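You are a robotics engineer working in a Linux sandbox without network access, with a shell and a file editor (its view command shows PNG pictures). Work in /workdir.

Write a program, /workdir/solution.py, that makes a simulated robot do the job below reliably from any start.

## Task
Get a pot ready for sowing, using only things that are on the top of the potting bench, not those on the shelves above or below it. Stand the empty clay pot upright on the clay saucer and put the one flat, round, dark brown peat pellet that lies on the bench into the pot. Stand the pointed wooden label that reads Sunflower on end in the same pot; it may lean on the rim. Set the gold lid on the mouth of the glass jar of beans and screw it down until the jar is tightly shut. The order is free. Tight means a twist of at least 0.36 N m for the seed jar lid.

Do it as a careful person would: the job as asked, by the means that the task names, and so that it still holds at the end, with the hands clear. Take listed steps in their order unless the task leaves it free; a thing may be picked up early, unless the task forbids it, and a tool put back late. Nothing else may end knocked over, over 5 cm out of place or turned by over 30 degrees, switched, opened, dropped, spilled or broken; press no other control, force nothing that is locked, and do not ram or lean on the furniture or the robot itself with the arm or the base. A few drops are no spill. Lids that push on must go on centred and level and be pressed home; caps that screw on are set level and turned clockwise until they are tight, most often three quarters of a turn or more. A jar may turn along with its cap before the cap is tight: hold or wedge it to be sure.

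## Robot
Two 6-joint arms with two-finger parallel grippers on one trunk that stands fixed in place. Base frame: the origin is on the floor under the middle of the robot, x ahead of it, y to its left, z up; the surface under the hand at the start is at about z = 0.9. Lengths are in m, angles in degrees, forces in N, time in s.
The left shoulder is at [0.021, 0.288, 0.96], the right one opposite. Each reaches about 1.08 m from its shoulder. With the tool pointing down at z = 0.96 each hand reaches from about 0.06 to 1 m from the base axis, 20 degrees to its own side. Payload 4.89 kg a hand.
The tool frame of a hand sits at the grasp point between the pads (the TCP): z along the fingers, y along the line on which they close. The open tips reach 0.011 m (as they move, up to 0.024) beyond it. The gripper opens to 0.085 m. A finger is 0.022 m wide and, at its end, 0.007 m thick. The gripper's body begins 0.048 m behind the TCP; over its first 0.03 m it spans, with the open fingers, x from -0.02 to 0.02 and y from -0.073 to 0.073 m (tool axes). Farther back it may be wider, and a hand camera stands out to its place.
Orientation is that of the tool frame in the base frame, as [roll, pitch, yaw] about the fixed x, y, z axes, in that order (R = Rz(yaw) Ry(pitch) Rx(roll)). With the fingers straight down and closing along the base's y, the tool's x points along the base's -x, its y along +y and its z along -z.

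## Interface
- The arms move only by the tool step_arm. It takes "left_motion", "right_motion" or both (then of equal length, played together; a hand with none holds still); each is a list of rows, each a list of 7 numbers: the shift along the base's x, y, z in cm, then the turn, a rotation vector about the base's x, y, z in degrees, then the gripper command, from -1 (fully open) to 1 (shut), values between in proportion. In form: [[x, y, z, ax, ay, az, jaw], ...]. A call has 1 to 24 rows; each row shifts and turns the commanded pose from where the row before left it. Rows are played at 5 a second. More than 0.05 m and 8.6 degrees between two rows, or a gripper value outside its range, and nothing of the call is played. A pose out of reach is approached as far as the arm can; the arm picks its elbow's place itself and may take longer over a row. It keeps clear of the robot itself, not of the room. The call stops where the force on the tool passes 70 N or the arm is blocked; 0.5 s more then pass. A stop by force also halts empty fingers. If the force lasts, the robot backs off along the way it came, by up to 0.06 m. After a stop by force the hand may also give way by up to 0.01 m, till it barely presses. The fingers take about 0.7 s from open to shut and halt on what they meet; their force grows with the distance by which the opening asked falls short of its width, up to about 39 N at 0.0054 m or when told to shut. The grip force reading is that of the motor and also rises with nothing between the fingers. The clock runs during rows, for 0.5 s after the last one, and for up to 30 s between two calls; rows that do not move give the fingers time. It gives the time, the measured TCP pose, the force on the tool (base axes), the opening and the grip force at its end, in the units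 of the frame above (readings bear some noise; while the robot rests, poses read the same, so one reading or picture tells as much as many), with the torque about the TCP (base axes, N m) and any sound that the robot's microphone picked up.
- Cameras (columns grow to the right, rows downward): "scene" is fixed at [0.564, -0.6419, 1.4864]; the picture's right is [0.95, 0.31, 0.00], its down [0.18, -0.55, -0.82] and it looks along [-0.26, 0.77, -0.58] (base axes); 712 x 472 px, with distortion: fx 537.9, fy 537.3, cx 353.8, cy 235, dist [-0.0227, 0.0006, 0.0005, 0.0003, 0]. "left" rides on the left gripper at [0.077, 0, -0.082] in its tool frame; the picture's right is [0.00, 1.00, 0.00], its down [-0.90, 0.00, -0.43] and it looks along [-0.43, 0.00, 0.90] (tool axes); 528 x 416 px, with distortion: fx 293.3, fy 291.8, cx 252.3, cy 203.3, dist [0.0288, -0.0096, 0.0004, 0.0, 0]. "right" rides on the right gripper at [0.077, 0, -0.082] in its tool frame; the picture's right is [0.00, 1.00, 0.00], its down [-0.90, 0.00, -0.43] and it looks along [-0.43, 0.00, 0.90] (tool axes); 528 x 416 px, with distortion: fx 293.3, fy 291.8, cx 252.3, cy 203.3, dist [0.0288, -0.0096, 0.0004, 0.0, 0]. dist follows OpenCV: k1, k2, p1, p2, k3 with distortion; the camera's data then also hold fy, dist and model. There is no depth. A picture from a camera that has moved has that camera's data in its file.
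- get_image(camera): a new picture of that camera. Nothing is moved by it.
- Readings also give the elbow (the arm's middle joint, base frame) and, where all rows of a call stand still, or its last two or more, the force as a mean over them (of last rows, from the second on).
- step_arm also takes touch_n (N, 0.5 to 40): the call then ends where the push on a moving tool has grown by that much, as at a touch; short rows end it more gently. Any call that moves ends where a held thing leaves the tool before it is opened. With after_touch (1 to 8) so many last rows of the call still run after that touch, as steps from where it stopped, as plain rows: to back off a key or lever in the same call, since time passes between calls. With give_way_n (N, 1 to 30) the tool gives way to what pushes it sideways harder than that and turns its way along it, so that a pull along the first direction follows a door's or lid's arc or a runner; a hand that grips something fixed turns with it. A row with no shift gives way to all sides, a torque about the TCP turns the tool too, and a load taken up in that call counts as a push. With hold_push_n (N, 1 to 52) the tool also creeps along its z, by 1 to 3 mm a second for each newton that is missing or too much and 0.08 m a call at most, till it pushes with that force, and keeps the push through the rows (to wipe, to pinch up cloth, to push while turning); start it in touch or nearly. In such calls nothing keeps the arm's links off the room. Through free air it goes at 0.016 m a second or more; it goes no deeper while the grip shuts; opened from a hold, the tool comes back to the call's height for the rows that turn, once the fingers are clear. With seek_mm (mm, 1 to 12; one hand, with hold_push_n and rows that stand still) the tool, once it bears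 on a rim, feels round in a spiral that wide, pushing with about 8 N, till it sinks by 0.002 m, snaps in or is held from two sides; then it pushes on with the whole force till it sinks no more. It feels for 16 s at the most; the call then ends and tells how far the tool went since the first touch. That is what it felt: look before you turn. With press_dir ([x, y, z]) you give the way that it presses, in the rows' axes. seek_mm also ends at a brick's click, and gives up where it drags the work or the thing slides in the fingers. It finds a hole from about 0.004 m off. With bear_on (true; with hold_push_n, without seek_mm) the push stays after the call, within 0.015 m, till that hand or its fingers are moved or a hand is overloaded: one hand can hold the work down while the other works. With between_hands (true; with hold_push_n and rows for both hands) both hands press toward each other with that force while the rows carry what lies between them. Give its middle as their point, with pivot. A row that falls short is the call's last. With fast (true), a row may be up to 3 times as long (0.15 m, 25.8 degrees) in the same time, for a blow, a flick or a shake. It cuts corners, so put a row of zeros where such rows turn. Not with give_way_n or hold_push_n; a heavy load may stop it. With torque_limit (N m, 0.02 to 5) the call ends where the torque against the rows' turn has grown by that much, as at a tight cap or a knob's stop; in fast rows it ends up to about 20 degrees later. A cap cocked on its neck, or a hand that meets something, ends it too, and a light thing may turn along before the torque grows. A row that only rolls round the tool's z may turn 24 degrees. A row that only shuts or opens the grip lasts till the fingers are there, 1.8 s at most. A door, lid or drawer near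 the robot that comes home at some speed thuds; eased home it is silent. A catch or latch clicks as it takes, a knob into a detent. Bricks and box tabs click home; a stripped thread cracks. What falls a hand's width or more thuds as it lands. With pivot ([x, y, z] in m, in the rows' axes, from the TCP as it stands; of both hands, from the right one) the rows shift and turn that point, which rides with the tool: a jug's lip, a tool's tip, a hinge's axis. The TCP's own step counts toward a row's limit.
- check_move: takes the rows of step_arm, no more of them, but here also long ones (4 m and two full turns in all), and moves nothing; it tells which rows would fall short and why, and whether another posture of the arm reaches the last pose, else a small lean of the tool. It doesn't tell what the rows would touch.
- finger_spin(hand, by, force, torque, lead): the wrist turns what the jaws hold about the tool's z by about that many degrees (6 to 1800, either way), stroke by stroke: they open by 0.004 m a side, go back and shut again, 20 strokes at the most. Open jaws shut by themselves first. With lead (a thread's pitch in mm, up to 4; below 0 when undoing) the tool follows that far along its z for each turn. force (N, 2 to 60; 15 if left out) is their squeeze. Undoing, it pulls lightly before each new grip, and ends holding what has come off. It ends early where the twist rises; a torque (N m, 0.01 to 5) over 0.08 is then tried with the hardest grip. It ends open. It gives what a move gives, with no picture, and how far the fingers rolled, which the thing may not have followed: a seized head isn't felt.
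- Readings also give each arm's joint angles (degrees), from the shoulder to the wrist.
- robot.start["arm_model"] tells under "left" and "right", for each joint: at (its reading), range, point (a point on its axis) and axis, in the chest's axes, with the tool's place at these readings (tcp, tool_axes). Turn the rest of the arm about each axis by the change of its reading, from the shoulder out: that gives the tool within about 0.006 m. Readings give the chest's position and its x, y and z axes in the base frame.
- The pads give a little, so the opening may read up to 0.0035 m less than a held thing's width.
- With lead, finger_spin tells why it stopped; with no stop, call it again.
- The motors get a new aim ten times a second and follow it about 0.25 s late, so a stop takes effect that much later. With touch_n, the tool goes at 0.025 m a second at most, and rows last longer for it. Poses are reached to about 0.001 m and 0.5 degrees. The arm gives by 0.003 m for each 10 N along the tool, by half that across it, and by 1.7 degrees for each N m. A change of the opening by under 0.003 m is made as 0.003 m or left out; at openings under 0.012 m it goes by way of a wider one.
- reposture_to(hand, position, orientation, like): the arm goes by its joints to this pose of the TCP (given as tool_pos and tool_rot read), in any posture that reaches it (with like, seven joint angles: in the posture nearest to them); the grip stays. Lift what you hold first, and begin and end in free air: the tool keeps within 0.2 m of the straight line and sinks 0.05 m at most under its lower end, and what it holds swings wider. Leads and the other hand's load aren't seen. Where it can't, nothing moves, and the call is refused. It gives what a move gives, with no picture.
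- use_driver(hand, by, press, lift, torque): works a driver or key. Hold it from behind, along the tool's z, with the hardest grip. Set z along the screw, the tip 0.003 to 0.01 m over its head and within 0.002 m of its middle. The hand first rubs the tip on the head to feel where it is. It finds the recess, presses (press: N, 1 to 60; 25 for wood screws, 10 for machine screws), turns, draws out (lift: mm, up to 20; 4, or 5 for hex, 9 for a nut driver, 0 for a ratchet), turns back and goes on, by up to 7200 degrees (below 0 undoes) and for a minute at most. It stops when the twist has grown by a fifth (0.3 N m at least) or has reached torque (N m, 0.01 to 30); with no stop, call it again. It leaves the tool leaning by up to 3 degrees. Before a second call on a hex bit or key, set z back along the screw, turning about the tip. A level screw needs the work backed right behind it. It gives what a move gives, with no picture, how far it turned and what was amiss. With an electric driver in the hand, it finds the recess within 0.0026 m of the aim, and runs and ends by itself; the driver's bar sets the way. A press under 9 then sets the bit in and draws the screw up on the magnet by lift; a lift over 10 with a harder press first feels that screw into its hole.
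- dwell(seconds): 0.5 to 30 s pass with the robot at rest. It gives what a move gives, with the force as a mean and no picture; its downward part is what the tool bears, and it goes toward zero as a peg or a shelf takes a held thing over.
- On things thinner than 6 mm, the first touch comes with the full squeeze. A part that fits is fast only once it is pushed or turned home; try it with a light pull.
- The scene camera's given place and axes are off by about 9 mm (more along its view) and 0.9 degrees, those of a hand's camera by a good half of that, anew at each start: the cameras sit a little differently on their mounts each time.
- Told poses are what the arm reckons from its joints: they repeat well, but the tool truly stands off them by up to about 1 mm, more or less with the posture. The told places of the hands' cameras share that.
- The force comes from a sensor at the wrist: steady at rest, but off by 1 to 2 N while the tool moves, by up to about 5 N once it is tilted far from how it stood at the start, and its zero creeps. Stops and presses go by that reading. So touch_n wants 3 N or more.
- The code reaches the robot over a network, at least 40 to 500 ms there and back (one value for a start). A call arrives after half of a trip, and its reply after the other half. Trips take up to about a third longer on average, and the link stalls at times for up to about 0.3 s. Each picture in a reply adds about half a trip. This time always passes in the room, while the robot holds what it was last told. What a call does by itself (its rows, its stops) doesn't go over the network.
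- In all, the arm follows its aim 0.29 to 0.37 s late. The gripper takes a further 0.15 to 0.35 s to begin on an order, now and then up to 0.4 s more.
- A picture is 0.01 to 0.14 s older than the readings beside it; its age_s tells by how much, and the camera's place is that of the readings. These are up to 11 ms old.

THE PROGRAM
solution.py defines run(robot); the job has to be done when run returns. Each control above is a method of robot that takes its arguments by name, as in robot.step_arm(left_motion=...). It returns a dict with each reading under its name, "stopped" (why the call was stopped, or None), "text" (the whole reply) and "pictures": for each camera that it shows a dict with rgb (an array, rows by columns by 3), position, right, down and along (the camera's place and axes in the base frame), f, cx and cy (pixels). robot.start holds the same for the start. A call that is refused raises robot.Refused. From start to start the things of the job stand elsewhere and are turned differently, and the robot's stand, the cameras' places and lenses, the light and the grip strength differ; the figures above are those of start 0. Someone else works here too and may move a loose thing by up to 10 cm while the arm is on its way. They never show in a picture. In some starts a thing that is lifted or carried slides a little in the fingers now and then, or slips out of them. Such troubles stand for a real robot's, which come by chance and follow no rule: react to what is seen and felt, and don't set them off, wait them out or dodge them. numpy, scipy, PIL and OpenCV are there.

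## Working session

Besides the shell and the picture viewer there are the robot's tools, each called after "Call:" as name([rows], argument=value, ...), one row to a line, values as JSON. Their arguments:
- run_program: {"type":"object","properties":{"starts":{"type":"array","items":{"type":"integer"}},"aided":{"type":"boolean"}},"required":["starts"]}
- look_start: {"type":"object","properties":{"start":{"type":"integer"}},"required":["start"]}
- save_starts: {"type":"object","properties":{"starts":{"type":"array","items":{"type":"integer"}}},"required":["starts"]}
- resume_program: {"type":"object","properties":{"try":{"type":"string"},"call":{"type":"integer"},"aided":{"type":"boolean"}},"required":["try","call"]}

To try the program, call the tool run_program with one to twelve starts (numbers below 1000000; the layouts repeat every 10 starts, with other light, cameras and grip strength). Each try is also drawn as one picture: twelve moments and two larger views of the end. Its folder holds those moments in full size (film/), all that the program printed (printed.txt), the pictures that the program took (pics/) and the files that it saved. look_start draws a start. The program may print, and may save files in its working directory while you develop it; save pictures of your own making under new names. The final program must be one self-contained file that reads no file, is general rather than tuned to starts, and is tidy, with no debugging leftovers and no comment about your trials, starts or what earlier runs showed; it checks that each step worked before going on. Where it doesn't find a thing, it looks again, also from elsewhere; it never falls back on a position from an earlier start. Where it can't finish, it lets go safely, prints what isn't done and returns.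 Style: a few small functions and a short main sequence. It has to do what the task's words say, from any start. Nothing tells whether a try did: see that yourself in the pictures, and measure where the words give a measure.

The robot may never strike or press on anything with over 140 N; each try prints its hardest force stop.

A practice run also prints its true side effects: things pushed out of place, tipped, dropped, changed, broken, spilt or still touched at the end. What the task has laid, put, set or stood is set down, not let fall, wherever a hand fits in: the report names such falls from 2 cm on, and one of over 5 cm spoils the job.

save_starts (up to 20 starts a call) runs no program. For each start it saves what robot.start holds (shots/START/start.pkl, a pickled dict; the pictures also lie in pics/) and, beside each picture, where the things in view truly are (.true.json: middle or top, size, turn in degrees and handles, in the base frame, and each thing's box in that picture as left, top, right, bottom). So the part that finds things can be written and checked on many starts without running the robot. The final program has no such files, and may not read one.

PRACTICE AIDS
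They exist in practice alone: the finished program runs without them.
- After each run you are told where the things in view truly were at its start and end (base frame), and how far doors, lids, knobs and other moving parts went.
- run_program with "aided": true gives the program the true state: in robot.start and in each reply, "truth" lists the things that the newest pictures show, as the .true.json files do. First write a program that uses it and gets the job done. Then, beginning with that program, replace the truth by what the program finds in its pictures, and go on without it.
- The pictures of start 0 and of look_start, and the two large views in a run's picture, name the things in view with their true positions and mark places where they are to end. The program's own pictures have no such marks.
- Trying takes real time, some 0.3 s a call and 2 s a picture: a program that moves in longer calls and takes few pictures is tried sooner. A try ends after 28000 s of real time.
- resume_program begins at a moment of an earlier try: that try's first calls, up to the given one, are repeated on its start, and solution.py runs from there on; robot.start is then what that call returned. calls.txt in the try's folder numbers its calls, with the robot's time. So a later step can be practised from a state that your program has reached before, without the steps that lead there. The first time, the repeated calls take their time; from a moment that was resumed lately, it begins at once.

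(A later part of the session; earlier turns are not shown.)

```bash
cd /workdir; ls; ls runs | tail -20; wc -l src/*; cat build.sh; cat lg.sh
```

```text
build.sh
clutter.pkl
clutter2.pkl
data.py
exp
lg.sh
mont.py
mont2.py
mounts.pkl
o1.txt
o2.txt
o28.pkl
pics
rows0.pkl
rows1.pkl
runs
sheet.py
shots
solution.py
src
src_ctx3
src_ctx4
start0
t1.py
t10.py
t11.py
t12.py
t13.py
t14.py
t15.py
t16.py
t17.py
t18.py
t19.py
t2.py
t20.py
t21.py
t22.py
t23.py
t24.py
t25.py
t26.py
t27.py
t28.py
t29.py
t3.py
t30.py
t4.py
t5.py
t6.py
t7.py
t8.py
t9.py
view
019_start31
019_start32
019_start33
019_start34
019_start35
019_start36
019_start37
019_start38
019_start39
020_start24
020_start31
020_start33
020_start36
020_start37
020_start38
020_start39
021_start26
021_start35
021_start37
021_start38
   90 src/00_head.py
   76 src/10_view.py
  217 src/15_find.py
  166 src/20_arm.py
  127 src/30_room.py
  109 src/35_look.py
  101 src/40_handle.py
  179 src/45_pot.py
  120 src/50_jar.py
   55 src/90_main.py
 1240 total
#!/bin/sh
cd /workdir
cat src/*.py "$@" > solution.py
python3 -c "import ast,sys; ast.parse(open('solution.py').read())" && python3 -m pyflakes solution.py 2>/dev/null; wc -l solution.py
#!/bin/sh
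# lg.sh run from-pattern to-pattern [max]
awk -v a="$2" -v b="$3" '!on && $0~a {on=1; print; next} on && $0~b {print; exit} on {print}' runs/$1/log.txt | sed 's/^ *//; s/stopped in row \([0-9]*\) ([a-z]* hand): the force on the tool changed.*/TOUCH\1/; s/np.float64//g; s/  */ /g; s/\[ /[/g; s/ \]/]/g' | cut -c1-${W:-150} | head -${4:-80}
```

```bash
cd /workdir; cat src/00_head.py src/10_view.py src/15_find.py
```

```text
"""Prepare a pot for sowing and shut the bean jar, with two arms and their hand cameras.

A pose is [x, y, z, yaw, tilt]: the fingers always close along a level line, yaw is their heading and
tilt their lean from straight down towards that heading. The camera is behind or below the fingers.
"""
from collections import namedtuple
from contextlib import suppress

import cv2
import numpy as np
from scipy import ndimage
from scipy.spatial.distance import cdist
from scipy.spatial.transform import Rotation

BENCH = 0.9                        # height of the bench top
SHELF_X, SHELF_Z = 0.64, 1.334     # beyond this x a shelf may hang this low
WORK_AREA = (0.26, 0.88, -0.50, 0.48)
HOVER = 1.022                      # tool height that clears all things and still fits under the shelf
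OPEN = 0.085
UP = np.array([0.0, 0.0, 1.0])
YAWS = np.arange(-180.0, 180.0, 10.0)
GRID_ORIGIN, GRID_CELL, GRID_SHAPE = np.array([0.20, -0.70, BENCH]), 0.01, (80, 140, 16)

# Outlines of the round things: (radius, height over the foot) of their rings.
RINGS = {
    "pot": [(0.026, 0.0), (0.040, 0.058), (0.040, 0.074)],
    "saucer": [(0.036, 0.0), (0.052, 0.014)],
    "pellet": [(0.020, 0.0), (0.020, 0.009)],
    "lid": [(0.029, 0.0), (0.029, 0.012)],
    "jar": [(0.029, 0.0), (0.029, 0.072), (0.026, 0.087)],
    "beans": [(0.026, 0.002), (0.026, 0.014)],
    "stack": [(0.036, 0.0), (0.052, 0.014), (0.040, 0.063), (0.040, 0.079)],       # the pot on the saucer
}
LABEL_LENGTH, LABEL_WIDTH, LABEL_POINT = 0.110, 0.018, 0.016
OUTLINE_POINTS = 72

# How things look: the least shares of the outline that fit and that show, then the ranges of their redness, yellowness,
# step in brightness at the outline, spread of brightness, fine grain, and of the share of wood round them.
ANY = (-9.0, 9.0)
LOOKS = {
    "pot": (0.55, 0.5, (0.25, 1.3), ANY, ANY, (0.6, 9.0), ANY, ANY),
    "stack": (0.5, 0.5, (0.25, 1.3), ANY, ANY, (0.6, 9.0), ANY, ANY),
    "saucer": (0.6, 0.5, (0.25, 0.55), (-0.1, 0.2), (-0.5, 0.6), (0.0, 0.6), ANY, ANY),
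    "pellet": (0.55, 0.7, (-0.04, 0.15), (-0.19, -0.03), (-1.0, -0.1), (0.0, 0.7), ANY, (0.4, 1.0)),
    "label": (0.77, 0.8, (-0.14, 0.06), (-0.08, 0.1), (0.13, 0.7), ANY, ANY, (0.55, 1.0)),
    "lid": (0.6, 0.5, (-0.12, 0.2), (0.28, 1.0), ANY, ANY, ANY, ANY),
    "jar": (0.5, 0.5, ANY, (-0.4, 0.05), (-1.0, 0.0), ANY, (0.015, 9.0), ANY),
    "beans": (0.0, 0.8, (0.12, 0.9), (-0.3, 0.08), (-1.6, -0.32), (0.4, 9.0), (0.03, 9.0), (0.5, 1.0)),
}

THINGS = ("pot", "saucer", "pellet", "label", "jar", "lid")
RESTS_ON = {"pot": ("saucer", "pellet", "label"), "saucer": ("pot",)}
ROUGHLY = {"jar": "beans", "pot": "stack"}                 # what a thing is found by where its own outline does not show
SURVEY_SPOTS = ((0.38, 0.32), (0.54, 0.30), (0.54, 0.04), (0.38, 0.04))
FROM_BEHIND, FROM_ABOVE = (0.0, 0.0), (-12.0, 0.058)       # tilt of the hand, and how far it is ahead of what it looks at
POT_FOOT, POT_FLOOR = 0.905, 0.911
POT_DEPTH = 0.032                  # so far below a pinch of its collar, the pot is held by its taper
IN_POT_Z = 0.996                   # the lowest tool height at which the fingers can still open in the pot
JAR_HOLDS = ((52.0, 0.942), (58.0, 0.952))                 # tilt and height of the hand that holds the jar
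SEATED_Z, STROKE, PITCH = 1.0045, 60, 0.003
TIGHT, FIRM = 0.6, 0.43            # the twist (N m) that is aimed at, and the least that will do if the fingers slip
LABEL_GRIP, LABEL_DEPTH = 0.04, 0.016      # how far from its middle the label is held, and how deep between the fingers
LABEL_TIP, LABEL_TILT = np.array([LABEL_GRIP + LABEL_LENGTH / 2, 0.0, 0.0225 - LABEL_DEPTH]), 70.0

# How things are taken: the opening, the TCP's height over the foot, the least width when held, and balls that cover them.
Grip = namedtuple("Grip", "opening height narrowest balls")
GRIPS = {
    "pot": Grip(OPEN, 0.066, 0.05, [(0, 0, 0.008, 0.042), (0, 0, 0.036, 0.032)]),
    "pellet": Grip(0.06, 0.0245, 0.034, [(x, y, 0.019, 0.012) for x, y in ((0.009, 0), (-0.009, 0), (0, 0.009), (0, -0.009))]),
    "lid": Grip(0.075, 0.0225, 0.054, [(0.018 * np.cos(a), 0.018 * np.sin(a), 0.014, 0.011) for a in np.arange(8) * np.pi / 4]),
    "label": Grip(0.03, 0.0237, 0.014, [(x, 0, 0.022, 0.008) for x in np.linspace(-0.008, 0.088, 7)]),
}


class Setback(Exception):
    """A step did not go as planned and has to be tried again."""


def heading(degrees):
    a = np.radians(degrees)
    return np.stack([np.cos(a), np.sin(a), np.zeros_like(a)], -1)


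def wrap(degrees):
    return (degrees + 180.0) % 360.0 - 180.0


def gap(a, b):
    return float(np.hypot(a[0] - b[0], a[1] - b[1]))


# ---------------------------------------------------------------- pictures

class View:
    """A picture of a hand camera: how base points fall into it, and its colours against the bench's wood."""

    def __init__(self, picture, hand, balls):
        self.picture, self.hand = picture, hand
        self.aim(hand.mount)
        logs = np.log(cv2.GaussianBlur(picture["rgb"].astype(np.float32), (0, 0), 0.8) + 4.0)
        self.hidden = np.zeros(logs.shape[:2], np.float32)
        for centre, radius in balls:
            depth, distance = (centre - self.eye) @ self.axes[2], np.linalg.norm(centre - self.eye)
            if depth > max(0.04, 0.5 * distance):
                cv2.circle(self.hidden, [int(v) for v in self.project(centre)], int(picture["f"] * radius * distance / depth**2), 1.0, -1)
        self.hidden[-22:] = 1.0
        colour = np.dstack([logs[..., 0] - logs[..., 1], logs[..., 1] - logs[..., 2], logs.mean(-1)])
        on_bench = self.sample(np.dstack([colour, self.hidden]), plane((0.38, 0.85, -0.4, 0.3), 0.008, BENCH), 1.0)
        on_bench = on_bench[on_bench[..., 3] < 0.5][:, :3]
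        if hand.wood is None:
            hand.wood = np.median(on_bench[:, :2], axis=0)
        wooden = np.abs(on_bench[:, :2] - hand.wood).max(1) < 0.12
        wood = np.median(on_bench[wooden], axis=0) if wooden.sum() > 50 else np.r_[hand.wood, np.median(colour[..., 2])]
        self.red, self.yellow, self.light = np.moveaxis((colour - wood).astype(np.float32), -1, 0)

    def aim(self, mount):
        told = np.array([self.picture[name] for name in ("right", "down", "along")])
        self.eye = self.picture["position"] + mount[:3] @ told
        self.axes = Rotation.from_rotvec(mount[3:]).as_matrix() @ told

    def project(self, points):
        lens = self.picture
        x, y, z = np.moveaxis((points - self.eye) @ self.axes.T, -1, 0)
        z = np.maximum(z, 1e-4)
        x, y = x / z, y / z
        k1, k2, p1, p2, k3 = lens["dist"]
        r2 = np.minimum(x * x + y * y, 2.0)
        scale = 1 + r2 * (k1 + r2 * (k2 + r2 * k3))
        x, y = np.clip(x, -5, 5), np.clip(y, -5, 5)
        x, y = x * scale + 2 * p1 * x * y + p2 * (r2 + 2 * x * x), y * scale + p1 * (r2 + 2 * y * y) + 2 * p2 * x * y
        return np.stack([lens["f"] * x + lens["cx"], lens["fy"] * y + lens["cy"]], -1)

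    def sample(self, image, points, outside=0.0):
        """The image's values at a grid (rows, columns, 3) of base points."""
        return pick(image, self.project(points), outside)

    def likeness(self, name):
        """For each pixel: about 0 on the bare wood, 1 or more for the thing's colour."""
        if name in ("pot", "saucer", "stack", "beans"):
            return np.clip(self.red / 0.3, 0, 1.5)
        if name == "lid":
            return np.clip(self.yellow / 0.35, 0, 2) * (self.red > -0.2)
        if name == "pellet":
            tint = np.clip((self.red - self.yellow) / 0.15, -0.5, 1.2) * (self.red < 0.2)
            return 0.6 * tint + 0.4 * np.clip(-self.light / 0.55, -1, 1.1)
        if name == "jar":
            return np.clip(-(self.red + self.yellow + self.light) / 0.7, -1, 1.5)
        return np.clip(self.light / 0.25, -4, 3)

    def hide(self, points):
        """Count what lies behind the hull of points as not seen."""
        corners = cv2.convexHull(self.project(points).astype(np.int32))
        cv2.fillConvexPoly(self.hidden, corners, 1.0)

    def sees(self, points):
        return self.sample(self.hidden, points, 1.0) < 0.01


def pick(image, pixels, outside=0.0):
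    return cv2.remap(image, pixels.astype(np.float32), None, cv2.INTER_LINEAR, borderValue=(outside,) * 4)


def plane(area, cell, z):
    x, y = np.meshgrid(np.arange(area[0], area[1], cell), np.arange(area[2], area[3], cell), indexing="ij")
    return np.stack([x, y, np.full_like(x, z)], -1)



# ---------------------------------------------------------------- finding things

def top_of(name):
    return RINGS[name][-1][1] if name in RINGS else 0.003


def radius_of(name):
    return max(radius for radius, _ in RINGS[name]) if name in RINGS else LABEL_WIDTH / 2


def body(name, place):
    """Points whose hull is a thing that stands or lies at a place (x, y, z of the foot, yaw)."""
    if name == "label":
        end, side = LABEL_LENGTH / 2, LABEL_WIDTH / 2
        corners = np.array([(end, 0), (end - LABEL_POINT, side), (-end, side), (-end, -side), (end - LABEL_POINT, -side)])
        return place[:3] + top_of(name) * UP + corners @ heading(place[3] + np.array([0.0, 90.0]))
    circle = heading(np.arange(0.0, 360.0, 5.0))
    return np.vstack([place[:3] + radius * circle + height * UP for radius, height in RINGS[name]])


def solve(misfit, start, tolerance):
    """Parameters near start that make the misfits small; those well over the tolerance count for little."""
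    values = np.array(start, float)
    for slacks in ((6, 4, 3, 2, 1.5, 1), (1, 1, 1, 1)):
        errors, step = misfit(values), np.zeros(len(values))
        slopes = np.stack([(misfit(values + 0.1 * unit) - errors) / 0.1 for unit in np.eye(len(values))], 1)
        for slack in slacks:
            weighted = slopes.T / (1 + ((errors + slopes @ step) / (slack * tolerance))**2)
            step = -np.linalg.solve(weighted @ slopes, weighted @ errors)
        values += step
    return values


def hull(view, points):
    """The corners of the hull of points in a picture, and the lengths and directions of the sides after them."""
    corners = cv2.convexHull(view.project(points).astype(np.float32))[:, 0].astype(float)
    sides = np.roll(corners, -1, 0) - corners
    lengths = np.linalg.norm(sides, axis=1) + 1e-9
    return corners, lengths, sides / lengths[:, None]


def outline(view, points):
    """Evenly spread pixels round the hull of points, and the outward normals there."""
    corners, lengths, along = hull(view, points)
    ends = np.cumsum(lengths)
    at = (np.arange(OUTLINE_POINTS) + 0.5) / OUTLINE_POINTS * ends[-1]
    k = np.searchsorted(ends, at)
    return corners[k] + along[k] * (at - ends[k] + lengths[k])[:, None], along[k, ::-1] * [1, -1]


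class Edges:
    """The steps in a picture's likeness to a thing that lie within reach (pixels) of its expected outline."""

    def __init__(self, view, likeness, points, reach):
        self.view = view
        pixels, normals = outline(view, points)
        offsets = np.arange(-reach - 2, reach + 2.1, 0.5)
        across = pixels[:, None] + offsets[:, None] * normals[:, None]
        seen = pick(view.hidden, across, 1.0).max(1) < 0.01
        profiles = pick(likeness, across)
        falls = (profiles[:, :-8] + profiles[:, 2:-6] - profiles[:, 6:-2] - profiles[:, 8:]) / 2
        offsets = offsets[4:-4]
        peak = (falls * (1 - 0.4 * (offsets / reach)**2)).argmax(1)
        strength = falls[np.arange(len(falls)), peak]
        weights = np.maximum(falls - 0.5 * strength[:, None], 1e-9) * (np.abs(offsets - offsets[peak, None]) <= 2.5)
        found = seen & (strength > 0.2)
        self.pixels = (pixels + normals * (weights @ offsets / weights.sum(1))[:, None])[found]
        shares = 1 / np.sum(normals @ normals.T > 0.95, 1)          # each side counts alike, however short it is
        self.seen = seen @ shares / shares.sum()
        self.shares = shares[found] / max(seen @ shares, 1e-6)

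    def misfit(self, points):
        """How far (pixels) each step lies outside the outline of points."""
        corners, _, along = hull(self.view, points)
        normals = along[:, ::-1] * [1, -1]
        return (self.pixels @ normals.T - np.sum(corners * normals, 1)).max(1)


def between_ends(view, place):
    """A label's place, shifted along it and perhaps turned round, so that its blunt end and its point match."""
    across, shifts, best = np.linspace(-0.007, 0.007, 8), np.arange(-0.04, 0.04, 0.001), (-np.inf, place)
    for yaw in (place[3], place[3] + 180):
        ahead, aside = heading(yaw + np.array([0.0, 90.0]))
        steps = []
        for end, depth in ((-LABEL_LENGTH / 2, -0.002), (LABEL_LENGTH / 2 - np.abs(across) * 2 * LABEL_POINT / LABEL_WIDTH, 0.003)):
            rim = place[:3] + top_of("label") * UP + (shifts[:, None] + end + 0 * across)[..., None] * ahead + across[:, None] * aside
            step = view.sample(view.light, rim - depth * ahead) - view.sample(view.light, rim + depth * ahead)
            steps.append(np.percentile(step, 30, axis=1))
        score = np.minimum(*(ndimage.maximum_filter1d(step, 7) for step in steps)) + 0.1 * sum(steps)
        if score.max() > best[0]:
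            best = score.max(), np.r_[place[:3] + shifts[score.argmax()] * ahead, yaw]
    return best[1]


class Sighting:
    """A thing's outline fitted to a picture; fit and seen are the shares of it that match and that show."""

    def __init__(self, view, name, guess):
        self.view, self.name, self.place, self.fit, self.seen = view, name, np.array(guess, float), 0.0, 0.0
        if name == "beans":
            self.fit, self.seen = 1.0, view.sees(body(name, guess)[None]).mean()
            return
        likeness = view.likeness(name)
        if name in ("pot", "saucer", "stack", "lid"):
            likeness = likeness * np.exp(view.light)       # so weighted, shadows do not shift a colour's edge
        change = np.zeros(4)
        for reach in (11, 7, 3):
            if name == "label" and reach == 7:
                self.place, change[3] = between_ends(view, self.place), 0.0
            change[:3] = 0.0
            self.edges = Edges(view, likeness, self.shape(change), reach)
            if len(self.edges.pixels) < 15:
                return
            change = solve(self.misfit, change, reach / 5)
            change = np.clip(change, -15, 15)
            self.place += [change[0] / 1000, change[1] / 1000, 0.0, change[2]]
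        size = np.ptp(view.project(body(name, self.place)), axis=0).min()
        leeway = 200 / size + (2.5 if view.hand.calibrated else 8.0)
        misfit = self.edges.misfit(self.shape([0, 0, 0, np.clip(change[3], -leeway, leeway)]))
        self.fit, self.seen = self.edges.shares @ (np.abs(misfit) < 1.0 + 0.006 * size), self.edges.seen

    def shape(self, change):
        """The thing's points, shifted (mm), turned (degrees) and enlarged (per cent)."""
        points = body(self.name, self.place + [change[0] / 1000, change[1] / 1000, 0.0, change[2]])
        return points + (points - points.mean(0)) * change[3] / 100

    def misfit(self, change):
        return np.r_[self.edges.misfit(self.shape(change)), change * [0.01, 0.01, 0.01, 0.1]]

    def convincing(self):
        """Whether the outline fits and the colours inside and round it are those of the thing."""
        view, (least_fit, least_seen, *limits) = self.view, LOOKS[self.name]
        if self.fit < least_fit or self.seen < least_seen:
            return False
        pixels, normals = outline(view, body(self.name, self.place))
        middle = pixels.mean(0)
        maps = np.dstack([view.red, view.yellow, view.light, view.hidden])
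        inside = middle + (pixels - middle) * np.array([0.15, 0.35, 0.55, 0.75])[:, None, None]
        grain = np.median(np.abs(pick(view.light - cv2.GaussianBlur(view.light, (0, 0), 2), inside)))
        face, around = (pick(maps, at, 1.0) for at in (inside, pixels + normals * np.array([5, 7])[:, None, None]))
        steps = (face[-1] - around[0])[face[-1, :, 3] + around[0, :, 3] < 0.01, 2]
        if len(steps) < 10:
            return False
        face, around = face[face[..., 3] < 0.01], around[around[..., 3] < 0.01]
        measures = (*np.median(face[:, :2], axis=0), np.median(steps), np.ptp(np.percentile(face[:, 2], [10, 90])), grain,
                    np.mean(np.abs(around[:, :2]).max(1) < 0.15))
        return all(low <= value <= high for value, (low, high) in zip(measures, limits))


def stencils(name, cell):
    """Masks of a thing's face and of its surroundings as seen from above, with the yaw that they stand for."""
    x, y = np.mgrid[-0.07:0.0701:cell, -0.07:0.0701:cell]
    if name != "label":
        beyond = np.hypot(x, y) - RINGS[name][-1][0]
        yield beyond < -0.002, (beyond > 0.003) & (beyond < 0.012), 0.0
        return
    for yaw in range(0, 180, 6):
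        along, across = np.abs(np.tensordot(heading(yaw + np.array([0.0, 90.0]))[:, :2], [x, y], 1))
        beyond = np.maximum(along - LABEL_LENGTH / 2, across - LABEL_WIDTH / 2)
        yield beyond < -0.001, (beyond > 0.001) & (beyond < 0.007), yaw


def candidates(view, name, area, foot):
    """The few places in an area where a picture is most like a thing."""
    cell = 0.0025
    points = plane(np.add(area, [-0.07, 0.07, -0.07, 0.07]), cell, foot + top_of(name))
    seen = view.sees(points).astype(np.float32)
    likeness = view.sample(view.likeness(name), points)
    if name in ("label", "pellet"):
        seen *= view.sample(np.maximum(np.abs(view.red), np.abs(view.yellow)), points) < 0.22
    elif name == "beans":
        likeness = np.minimum(likeness, view.sample(-view.light / 0.5, points)).clip(0, 0.8)
    scores, yaws = [], []
    for *masks, yaw in stencils(name, cell):
        shares = [cv2.filter2D(seen, -1, mask / mask.sum()) for mask in masks]
        face, around = (cv2.filter2D(np.minimum(likeness, 1.2) * seen, -1, mask / mask.sum()) / (share + 0.02) for mask, share in zip(masks, shares))
        scores.append((face - around) * (shares[0] > 0.6) * (shares[1] > 0.4))
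        yaws.append(yaw)
    score, yaw = np.max(scores, 0), np.array(yaws)[np.argmax(scores, 0)]
    peaks = (score == ndimage.maximum_filter(score, 15)) & (score > 0.3)
    peaks &= (points[..., :2] > area[::2]).all(-1) & (points[..., :2] < area[1::2]).all(-1)
    order = np.argsort(-score[peaks])[:10 if name == "label" else 5]
    return [np.array([x, y, foot, angle]) for (x, y, _), angle in zip(points[peaks][order], yaw[peaks][order])]


def find(view, name, area=WORK_AREA, foot=BENCH):
    """The best sighting of a thing in an area of a picture, or None."""
    sightings = [Sighting(view, name, guess) for guess in candidates(view, name, area, foot)]
    return max((s for s in sightings if s.convincing()), key=lambda s: s.fit * s.seen, default=None)


def front_edge(view):
    """The x of the bench's front edge: the innermost strong step from the darker floor to the top."""
    points = plane((0.22, 0.46, view.eye[1] - 0.22, view.eye[1] + 0.22), 0.002, BENCH)
    light = np.ma.array(view.sample(view.light, points), mask=~view.sees(points))
    steps = np.ma.median(light[4:] - light[:-4], axis=1).filled(0.0)
    peaks = (steps == ndimage.maximum_filter1d(steps, 9)) & (steps >= min(max(0.4 * steps.max(), 0.13), steps.max()))
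    return points[2:-2, 0, 0][peaks][-1] + 0.003


def fit_mount(sightings):
    """The camera's mount that makes sightings of one thing from several sides agree, and the misfit (pixels) left."""
    name, place = sightings[0].name, np.mean([s.place for s in sightings], 0)
    place[3] = sightings[0].place[3]
    units = np.array([0.001] * 3 + [0.003] * 3)

    def misfit(values):
        points = body(name, place + [values[6] / 1000, values[7] / 1000, 0.0, values[8]])
        for sighting in sightings:
            sighting.view.aim(values[:6] * units)
        errors = [s.edges.misfit(points) - values[9] for s in sightings]
        return np.concatenate(errors + [values * ([0.1] * 3 + [0.25] * 3 + [0.01] * 3 + [1.0])])

    values = solve(misfit, solve(misfit, np.zeros(10), 5.0), 0.8)
    return values[:6] * units, np.median(np.abs(misfit(values)))
```

```bash
cd /workdir; cat src/20_arm.py src/30_room.py src/35_look.py
```

```text
# ---------------------------------------------------------------- arm model

def tool_axes(poses):
    """Rotation matrices (columns: the tool's x, y, z) of poses."""
    ahead, tilt = heading(poses[..., 3]), np.radians(poses[..., 4:5])
    y, z = np.cross(UP, ahead), ahead * np.sin(tilt) - UP * np.cos(tilt)
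    return np.stack([np.cross(y, z), y, z], -1)


def tip_reach(opening):
    """How far the fingertips reach beyond the TCP."""
    return np.interp(opening, [0.018, 0.03, 0.04, 0.058, 0.07, 0.085], [0.0243, 0.0237, 0.0225, 0.0192, 0.0161, 0.0106])


def hand_balls(opening):
    """The gripper, its camera and the wrist as balls (x, y, z, radius) in the tool frame."""
    half, tip = opening / 2, tip_reach(opening)
    balls = [(0, 0, -0.075, 0.025), (-0.044, 0, -0.107, 0.022), (0.083, 0, -0.094, 0.019)]
    balls += [(0, 0, z, 0.041) for z in (-0.125, -0.16, -0.2, -0.235, -0.261)]
    for s in (-1, 1):
        balls += [(x, s * (half + 0.005), z, 0.006) for x in (-0.006, 0.006) for z in (tip - 0.006, tip - 0.022)]
        balls += [(0, s * (half + 0.013), -0.038, 0.019), (0, s * 0.05, -0.058, 0.021), (0, s * 0.048, -0.082, 0.021)]
    return np.array(balls)


def arm_balls(sign, poses, tool_balls):
    """Centres and radii of balls that cover an arm at poses, and how far (m) its joints are from their limits."""
    axes = tool_axes(poses)
    shoulder = np.array([0.06, 0.42 * sign, 0.96])
    wrist = poses[..., :3] - 0.242 * axes[..., 2]
    out = wrist - shoulder
    offset = np.arcsin(np.clip(0.134 / np.hypot(out[..., 0], out[..., 1]), -1, 1))
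    radial = heading(np.degrees(np.arctan2(out[..., 1], out[..., 0]) + sign * offset))
    inward = sign * np.cross(radial, UP)
    link = sign * np.cross(inward, axes[..., 2])
    bend = np.linalg.norm(link, axis=-1)
    link = link / bend[..., None]
    knuckle = wrist - 0.1 * link
    forearm_end = knuckle - 0.127 * inward
    far, high = np.sum((forearm_end - shoulder) * radial, -1), forearm_end[..., 2] - shoulder[2]
    span = np.hypot(far, high)
    lift = np.arctan2(high, far) + np.arccos(np.clip((span**2 + 0.425**2 - 0.392**2) / (0.85 * span), -1, 1))
    elbow = shoulder + 0.425 * (np.cos(lift)[..., None] * radial + np.sin(lift)[..., None] * UP)
    roll = np.arccos(np.clip(-np.sum(axes[..., 0] * link, -1), -1, 1))
    upper = 0.138 * inward
    tubes = [(wrist, knuckle, 2, 0.045), (knuckle, forearm_end, 3, 0.048), (forearm_end, elbow, 7, 0.046),
             (elbow, elbow + upper, 2, 0.064), (elbow + upper, shoulder + upper, 5, 0.062)]
    links = np.stack([a + (b - a) * (i + 1) / n for a, b, n, _ in tubes for i in range(n)], -2)
    hand = poses[..., None, :3] + np.einsum("...ij,kj->...ki", axes, tool_balls[:, :3])
    folded = (np.linalg.norm(hand[..., None, :, :] - links[..., 4:7, None, :], axis=-1) - tool_balls[:, 3]).min((-2, -1))
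    slack = np.min([0.808 - span, span - 0.2, far - 0.1, (bend - 0.3) / 4, (np.radians(168) - roll) / 2, folded - 0.082], axis=0)
    radii = np.r_[tool_balls[:, 3], [r for _, _, n, r in tubes for _ in range(n)]]
    return np.concatenate([hand, links], -2), radii, slack


def between(waypoints, count):
    """Poses spread along the straight pieces through waypoints (..., n, 5), count to a piece."""
    share = np.linspace(0, 1, count + 1)[1:, None]
    starts, ends = waypoints[..., :-1, None, :], waypoints[..., 1:, None, :]
    return (starts + (ends - starts) * share).reshape(*waypoints.shape[:-2], -1, 5)


class Hand:
    """One arm: its readings, its straight moves and its camera."""

    def __init__(self, robot, side):
        self.robot, self.side, self.sign = robot, side, 1 if side == "left" else -1
        self.reply = robot.start
        self.asked_place, self.asked_turn, self.asked_width = self.read("tool_pos"), self.turn, OPEN
        self.holds = None                  # the name of what it carries
        self.origin = None                 # the pose at which it took that
        self.load = np.zeros((0, 4))       # balls that cover what it holds, in the tool frame
        self.mount = np.zeros(6)           # correction of the camera's place and turn, in its own axes
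        self.calibrated = False
        self.wood = None                   # the bench's colour as this camera shows it

    def read(self, name):
        return np.array(self.reply[f"{self.side}_{name}"])

    @property
    def width(self):
        return float(self.read("grip_width"))

    @property
    def turn(self):
        return Rotation.from_euler("xyz", self.read("tool_rot"), degrees=True)

    @property
    def pose(self):
        _, y, z = self.turn.as_matrix().T
        yaw = np.degrees(np.arctan2(-y[0], y[1]))
        return self.unwound([*self.read("tool_pos"), yaw, np.degrees(np.arctan2(z @ heading(yaw), -z[2]))])

    def middle_yaw(self, point):
        """The yaw at which the wrist, over a point, is midway between its stops."""
        dx, dy = point[..., 0] - 0.06, point[..., 1] - 0.42 * self.sign
        return np.degrees(np.arctan2(dy, dx) + self.sign * np.arcsin(np.clip(0.134 / np.hypot(dx, dy), -1, 1)))

    def unwound(self, pose):
        """The pose with its yaw counted so that turning to it does not cross the wrist's stop."""
        pose = np.array(pose, float)
        pose[..., 3] = self.middle_yaw(pose) + wrap(pose[..., 3] - self.middle_yaw(pose))
        return pose

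    def grips(self):
        return self.width > GRIPS[self.holds].narrowest

    def balls(self, poses, opening=None):
        opening = self.width if opening is None else opening
        return arm_balls(self.sign, poses, np.vstack([hand_balls(opening), self.load]))

    def motion(self, steps):
        jaw = float(np.clip(1 - 2 * self.asked_width / OPEN, -1, 1))
        return {f"{self.side}_motion": [[*(100 * float(v) for v in step[:3]), *map(float, step[3:]), jaw] for step in steps]}

    def play(self, steps, **options):
        """Play rows (shift in m, turn in degrees). Returns why the robot stopped early, or None."""
        for first in range(0, len(steps), 24):
            self.reply = self.robot.step_arm(**self.motion(steps[first:first + 24]), **options)
            if self.reply["stopped"] or "hold_push_n" in options:
                self.asked_place, self.asked_turn = self.read("tool_pos"), self.turn
                return self.reply["stopped"]
        for step in np.array(steps, float):
            self.asked_place, self.asked_turn = self.asked_place + step[:3], Rotation.from_rotvec(step[3:], degrees=True) * self.asked_turn
        return None

    def steps_to(self, goal, pace, swing=7.5):
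        """Rows that lead straight to a pose by at most pace (m) and swing (degrees) each."""
        start, goal = np.r_[self.asked_place, self.pose[3:]], self.unwound(goal)
        askew = self.asked_turn * Rotation.from_matrix(tool_axes(start)).inv()
        change = goal - start
        count = int(max(np.linalg.norm(change[:3]) / pace, (np.linalg.norm(change[3:]) + np.degrees(askew.magnitude())) / swing)) + 1
        poses = np.vstack([start, between(np.array([start, goal]), count)])
        turns = Rotation.from_rotvec(np.linspace(askew.as_rotvec(), 0, count + 1)) * Rotation.from_matrix(tool_axes(poses))
        return np.hstack([np.diff(poses[:, :3], axis=0), (turns[1:] * turns[:-1].inv()).as_rotvec(degrees=True)])

    def move(self, goal, pace, **options):
        return self.play(self.steps_to(goal, pace), **options)

    def glide(self, goal, pace=0.03):
        """A move that must be within reach and must not meet anything."""
        if "fall short" in self.robot.check_move(**self.motion(self.steps_to(goal, 0.08, 20.0)))["text"]:
            raise Setback(f"the {self.side} arm does not reach that way")
        stopped = self.move(goal, pace)
        if stopped:
            raise Setback(stopped)
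        if np.linalg.norm(self.read("tool_pos") - self.asked_place) > 0.0025:
            self.asked_place, self.asked_turn = self.read("tool_pos"), self.turn

    def feel(self, goal, pace=0.002, force=4.0):
        """Go slowly towards a pose. Returns whether the tool touched something on the way."""
        return bool(self.move(goal, pace, touch_n=force))

    def grip(self, width):
        if width != self.asked_width:
            self.asked_width = width
            self.play(np.zeros((1, 6)))
        return self.width


def shifted(poses, offsets):
    poses = np.array(poses, float)
    poses[..., :3] += offsets
    return poses



# ---------------------------------------------------------------- keeping clear

class Room:
    """Both hands and what is known of the bench: the things of the job and the clutter round them."""

    def __init__(self, robot):
        self.robot, self.left, self.right = robot, Hand(robot, "left"), Hand(robot, "right")
        self.places = {}                               # name -> [x, y, z of the foot, yaw] of what no hand holds
        self.clutter = np.ones(GRID_SHAPE)             # distance from each cell to other things on the bench
        self.front = None                              # the x of the bench's front edge
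        self.settled = set()                           # the things that are where the job wants them
        self.lost = set(THINGS)                        # those that have to be searched for
        self.empty_floor = None                        # the tone of the pot's floor with nothing on it
        self.setbacks = 0
        self.random = np.random.default_rng(0)

    def other(self, hand):
        return self.right if hand is self.left else self.left

    def map_clutter(self, views):
        """Clutter is what stands on the bench, is no thing of the job and shows bare wood in none of the views."""
        self.front = np.median([front_edge(view) for view in views if view.eye[0] < 0.35])
        cells = GRID_ORIGIN + (np.moveaxis(np.indices(GRID_SHAPE), 0, -1) + 0.5) * GRID_CELL
        rows = cells.reshape(GRID_SHAPE[0], -1, 3)
        shown, bare = np.zeros((2, *rows.shape[:2]), bool)
        for view in views:
            wood = (np.maximum(np.abs(view.red), np.abs(view.yellow)) < 0.1) & (view.light > -1.0)
            seen = view.sees(rows)
            shown |= seen
            bare |= seen & (view.sample(cv2.erode(wood.astype(np.float32), np.ones((7, 7))), rows) > 0.99)
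        solid = (shown & ~bare).reshape(GRID_SHAPE) & (cells[..., 0] > self.front + 0.02)
        for name, place in self.places.items():
            solid &= np.hypot(cells[..., 0] - place[0], cells[..., 1] - place[1]) > radius_of(name) + 0.02
        solid = np.logical_and.accumulate(ndimage.binary_opening(solid, np.ones((2, 2, 1))), axis=2)
        solid[..., 9:] |= ndimage.binary_dilation(solid[..., 9:], np.ones((7, 7, 1)))      # tall things may overhang
        self.clutter = ndimage.distance_transform_edt(~solid, GRID_CELL) - GRID_CELL / 2

    def from_things(self, points, ignore):
        """Distance of points from the things of the job, taken as upright cylinders."""
        x, y, z = np.moveaxis(points, -1, 0)
        nearest = np.ones(x.shape)
        for name, place in self.places.items():
            radius, top = radius_of(name), place[2] + top_of(name)
            if name == "label" and place[2] > BENCH:
                radius, top = 0.032, place[2] + LABEL_LENGTH
            if name not in ignore:
                nearest = np.minimum(nearest, past_corner(np.hypot(x - place[0], y - place[1]) - radius, z - top))
        return nearest

    def clearance(self, hand, poses, ignore=(), opening=None, other=None):
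        """Least distance (m) of an arm at poses from the sure obstacles, and its nearness to the roughly known clutter."""
        centres, radii, slack = hand.balls(poses, opening)
        x, y, z = np.moveaxis(centres, -1, 0)
        caps = 0.028 * (radii > 0.047)                 # the joints' housings stand out from the links
        room = np.min([past_corner(SHELF_Z - z, SHELF_X - x) + 0.008, 0.89 - x, 0.66 - np.abs(y) + np.maximum(0.25 - x, 0),
                       z - BENCH + 0.015 * (radii < 0.015) + np.maximum(0.2 - x, 0) - caps, self.from_things(centres, ignore) - caps], axis=0)
        if "arm" not in ignore:
            others, sizes, _ = other or self.other(hand).balls(self.other(hand).pose)
            apart = cdist(centres.reshape(-1, 3), others) - sizes * np.where(sizes > 0.042, 1.25, 1.0)
            room = np.minimum(room, apart.min(1).reshape(room.shape))
        cells = np.moveaxis((centres - GRID_ORIGIN) / GRID_CELL - 0.5, -1, 0)
        clutter = ndimage.map_coordinates(self.clutter, cells, order=1, mode="nearest") + np.maximum(cells[2] - GRID_SHAPE[2], 0) * GRID_CELL
        nearness = np.clip(1 - (clutter - radii - caps) / 0.015, 0, 3) * np.interp(z - radii, [0.95, 1.0], [0.6, 0.08])
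        return np.minimum((room - radii).min(-1), slack + 0.008), nearness.max(-1)

    def risk(self, hand, poses, **conditions):
        """0 for poses with room to spare, about 1 at a touch, and over 10 beyond."""
        sure, nearness = self.clearance(hand, poses, **conditions)
        return np.maximum(1 - sure / 0.015, 0)**2 + nearness + 10.0 * (sure < 0)

    def choose(self, costs, what):
        """The index of the lowest cost. After setbacks chance has a say, so that a new try differs from the last."""
        if costs.min() >= 10:
            raise Setback(f"no room to {what}")
        return np.argmin(costs + self.random.random(len(costs)) * min(0.1 * self.setbacks, 0.4))

    def route(self, hand, goal, ignore):
        """Waypoints of a clear way to a pose: straight, or bent at two points found by a random search."""
        start, goal = hand.pose, hand.unwound(goal)
        count = int(max(np.linalg.norm((goal - start)[:3]) / 0.04, np.abs(goal - start)[3:].max() / 18, 6))
        best = start + (goal - start) * np.linspace(0, 1, 4)[:, None]
        ends = self.risk(hand, np.array([start, goal]), ignore=ignore)
        if self.risk(hand, between(best, count), ignore=ignore).max() <= ends.max() + 0.02 < 1:
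            return [goal]
        for spread in (1.0, 1.0, 0.6, 0.4, 0.25, 0.15, 0.08):
            ways = np.repeat(best[None], 100, 0)
            noise = self.random.normal(size=(99, 2, 5)) * (self.random.random((99, 2, 5)) < 0.6)
            ways[1:, 1:3] += noise * spread * [0.12, 0.12, 0.05, 45, 25]
            ways[..., 4] = np.clip(ways[..., 4], *sorted((start[4], goal[4])))
            ways[:, 1:3] = hand.unwound(ways[:, 1:3])
            poses = between(ways, count)
            pieces = np.linalg.norm(np.diff(ways, axis=1) * [1, 1, 1, 0.001, 0.002], axis=-1)
            risks = self.risk(hand, poses, ignore=ignore)
            height = 20 * (poses[..., 2] - BENCH) * (hand.holds is not None)          # what is held is carried low
            best = ways[((np.repeat(pieces / count, count, 1) * (1 + 20 * risks + height)).sum(1) + risks.max(1)).argmin()]
        sure = self.clearance(hand, np.vstack([start, between(best, 2 * count)]), ignore=ignore)[0]
        if sure.min() < min(sure[0], 0) - 0.001:
            raise Setback(f"no clear way for the {hand.side} hand")
        return best[1:]

    def go(self, hand, goal, ignore=()):
        for waypoint in self.route(hand, goal, ignore):
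            hand.glide(waypoint, 0.025 if hand.holds else 0.045)

    def park(self, hand):
        spot = np.array([0.34, 0.40 * hand.sign, 1.16, 0.0, 0.0])
        if np.linalg.norm(hand.pose[:3] - spot[:3]) > 0.02:
            self.go(hand, spot)


def past_corner(a, b):
    """Distance from a square corner for a point that lies a and b outside its two faces."""
    return np.where((a > 0) & (b > 0), np.hypot(a, b), np.maximum(a, b))


def poses_at(point, yaws, tilt=0.0, ahead=0.0):
    """Poses of the given yaws whose TCP lies so far ahead of a point."""
    yaws = np.asarray(yaws, float)
    return np.column_stack([point[:3] + ahead * heading(yaws), yaws, np.full(len(yaws), tilt)])


def at_height(poses, z):
    poses = np.array(poses, float)
    poses[..., 2] = z
    return poses


# ---------------------------------------------------------------- looking

def look(room, hand):
    balls = []
    for arm, margin in ((hand, 0.005), (room.other(hand), 0.0)):
        centres, radii, _ = arm.balls(arm.pose)
        balls += zip(centres, radii + margin)
    return View(hand.robot.get_image(camera=hand.side)["pictures"][hand.side], hand, balls)


def around(place, reach=0.135):
    return np.clip(np.repeat(place[:2], 2) + np.array([-1, 1, -1, 1]) * reach, np.repeat(WORK_AREA[::2], 2), np.repeat(WORK_AREA[1::2], 2))


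def spot(view, name, area=WORK_AREA):
    """A sighting that tells at least roughly where a thing is, or None."""
    sighting = None if name == "jar" else find(view, name, area)
    return sighting or (find(view, ROUGHLY[name], area) if name in ROUGHLY else None)


def search(room, names):
    """Look over the bench from above for things, in each round from other spots. The first round maps the clutter too."""
    best, views = {}, []
    for scatter in (0.0, 0.0, 1.0, 1.0, 1.0, 1.0):
        hand = room.right if len(views) % 8 else room.left
        room.park(room.other(hand))
        for x, y in SURVEY_SPOTS:
            pose = np.array([x, y * hand.sign, 1.17, 0.0, 0.0]) + room.random.uniform(-1, 1, 5) * [0.02, 0.07, 0.03, 50, 0] * scatter
            room.go(hand, pose)
            views.append(look(room, hand))
            for name in names:
                sighting = spot(views[-1], name)
                worth = sighting.fit * sighting.seen / np.linalg.norm(views[-1].eye - sighting.place[:3]) if sighting else 0.0
                if worth > best.get(name, 0.0):
                    best[name], room.places[name] = worth, at_height(sighting.place, POT_FOOT if sighting.name == "stack" else BENCH)
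                    room.lost -= {name}
        if len(views) == 8 and not room.front:
            room.map_clutter(views)
        if room.front and len(best) == len(names):
            return


def notice(room, view, name):
    """Sight a thing near its last place, and note any other loose thing in the picture that has been moved."""
    for other, place in list(room.places.items()):
        if other != name and other not in room.settled:
            sighting = spot(view, other, around(place))
            if sighting and gap(sighting.place, place) > 0.02:
                room.places[other] = sighting.place
    place = room.places[name]
    sighting = find(view, name, around(place), place[2])
    rough = sighting or spot(view, name, around(place))
    if rough:
        room.places[name] = at_height(rough.place, place[2])
    return sighting


def awkwardness(room, hand, poses, name):
    """A small cost for turning the wrist far, and for having another thing between the camera and this one."""
    sight = at_height(poses[:, :3] - 0.04 * heading(poses[:, 3]), room.places[name][2] + 0.06)
    turning = np.abs(hand.unwound(poses)[:, 3] - hand.pose[3])
    return turning / 1500 + 0.3 * np.clip(1 - room.from_things(sight, (name, *RESTS_ON.get(name, ()))) / 0.025, 0, 1)


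def locate(room, hand, name, stance=FROM_BEHIND, z=HOVER, yaws=YAWS):
    """Look at a thing from close by until it is where the hand expected it; after a miss, from higher up and another side."""
    missed, lost = [], False
    for _ in range(7):
        place = room.places[name]
        poses = poses_at(at_height(place, z), yaws, *stance)
        if lost:
            poses = np.vstack([poses_at(at_height(place, height), YAWS, ahead=0.02) for height in (HOVER, HOVER + 0.08)])
        costs = room.risk(hand, poses) + awkwardness(room, hand, poses, name) + 3 * (1.2 - poses[:, 2]) * lost
        costs += sum(0.4 * np.maximum(1 - np.abs(wrap(poses[:, 3] - yaw)) / 70, 0) for yaw in missed)
        room.go(hand, poses[room.choose(costs, f"look at the {name}")])
        sighting = notice(room, look(room, hand), name)
        if sighting and not lost and gap(sighting.place, place) < (0.005 if stance == FROM_ABOVE else 0.012):
            return sighting
        lost = room.places[name] is place
        missed += [hand.pose[3]] * (not sighting)
    room.lost |= {name}
    raise Setback(f"the {name} is not to be seen")


def calibrate(room, hand, names):
    """Find how a camera truly sits on its hand, from views of one thing from several sides and heights."""
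    names = [name for name in names if name not in room.lost]
    if not names:
        raise Setback(f"nothing to set the {hand.side} camera by")
    name, poses, sightings = names[room.setbacks % len(names)], [], []
    room.park(room.other(hand))
    locate(room, hand, name, z=HOVER + 0.01)
    for turn, z, ahead in ((0, HOVER, 0.0), (0, 0.965, 0.0), (-100, HOVER, 0.0), (100, HOVER, 0.0), (50, HOVER, 0.04)):
        options = poses_at(at_height(room.places[name], z), YAWS, ahead=ahead)
        costs = room.risk(hand, options) + np.abs(wrap(YAWS - hand.middle_yaw(room.places[name]) - turn)) / 100
        poses += [options[costs.argmin()]] * int(costs.min() < 3)
    for pose in poses + poses[:1]:         # the first view is taken again, as the thing must not have been moved meanwhile
        room.go(hand, pose)
        sightings.append(notice(room, look(room, hand), name))
        if not sightings[-1] or gap(sightings[0].place, sightings[-1].place) > 0.04:
            break
    if len(sightings) > 4 and all(sightings) and gap(sightings[0].place, sightings[-1].place) < 0.002:
        mount, misfit = fit_mount(sightings)
        if misfit < 0.6 and np.linalg.norm(mount[3:]) < 0.05:
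            hand.mount, hand.calibrated = mount, True
            return
    raise Setback(f"the {hand.side} camera could not be set by the {name}")
```

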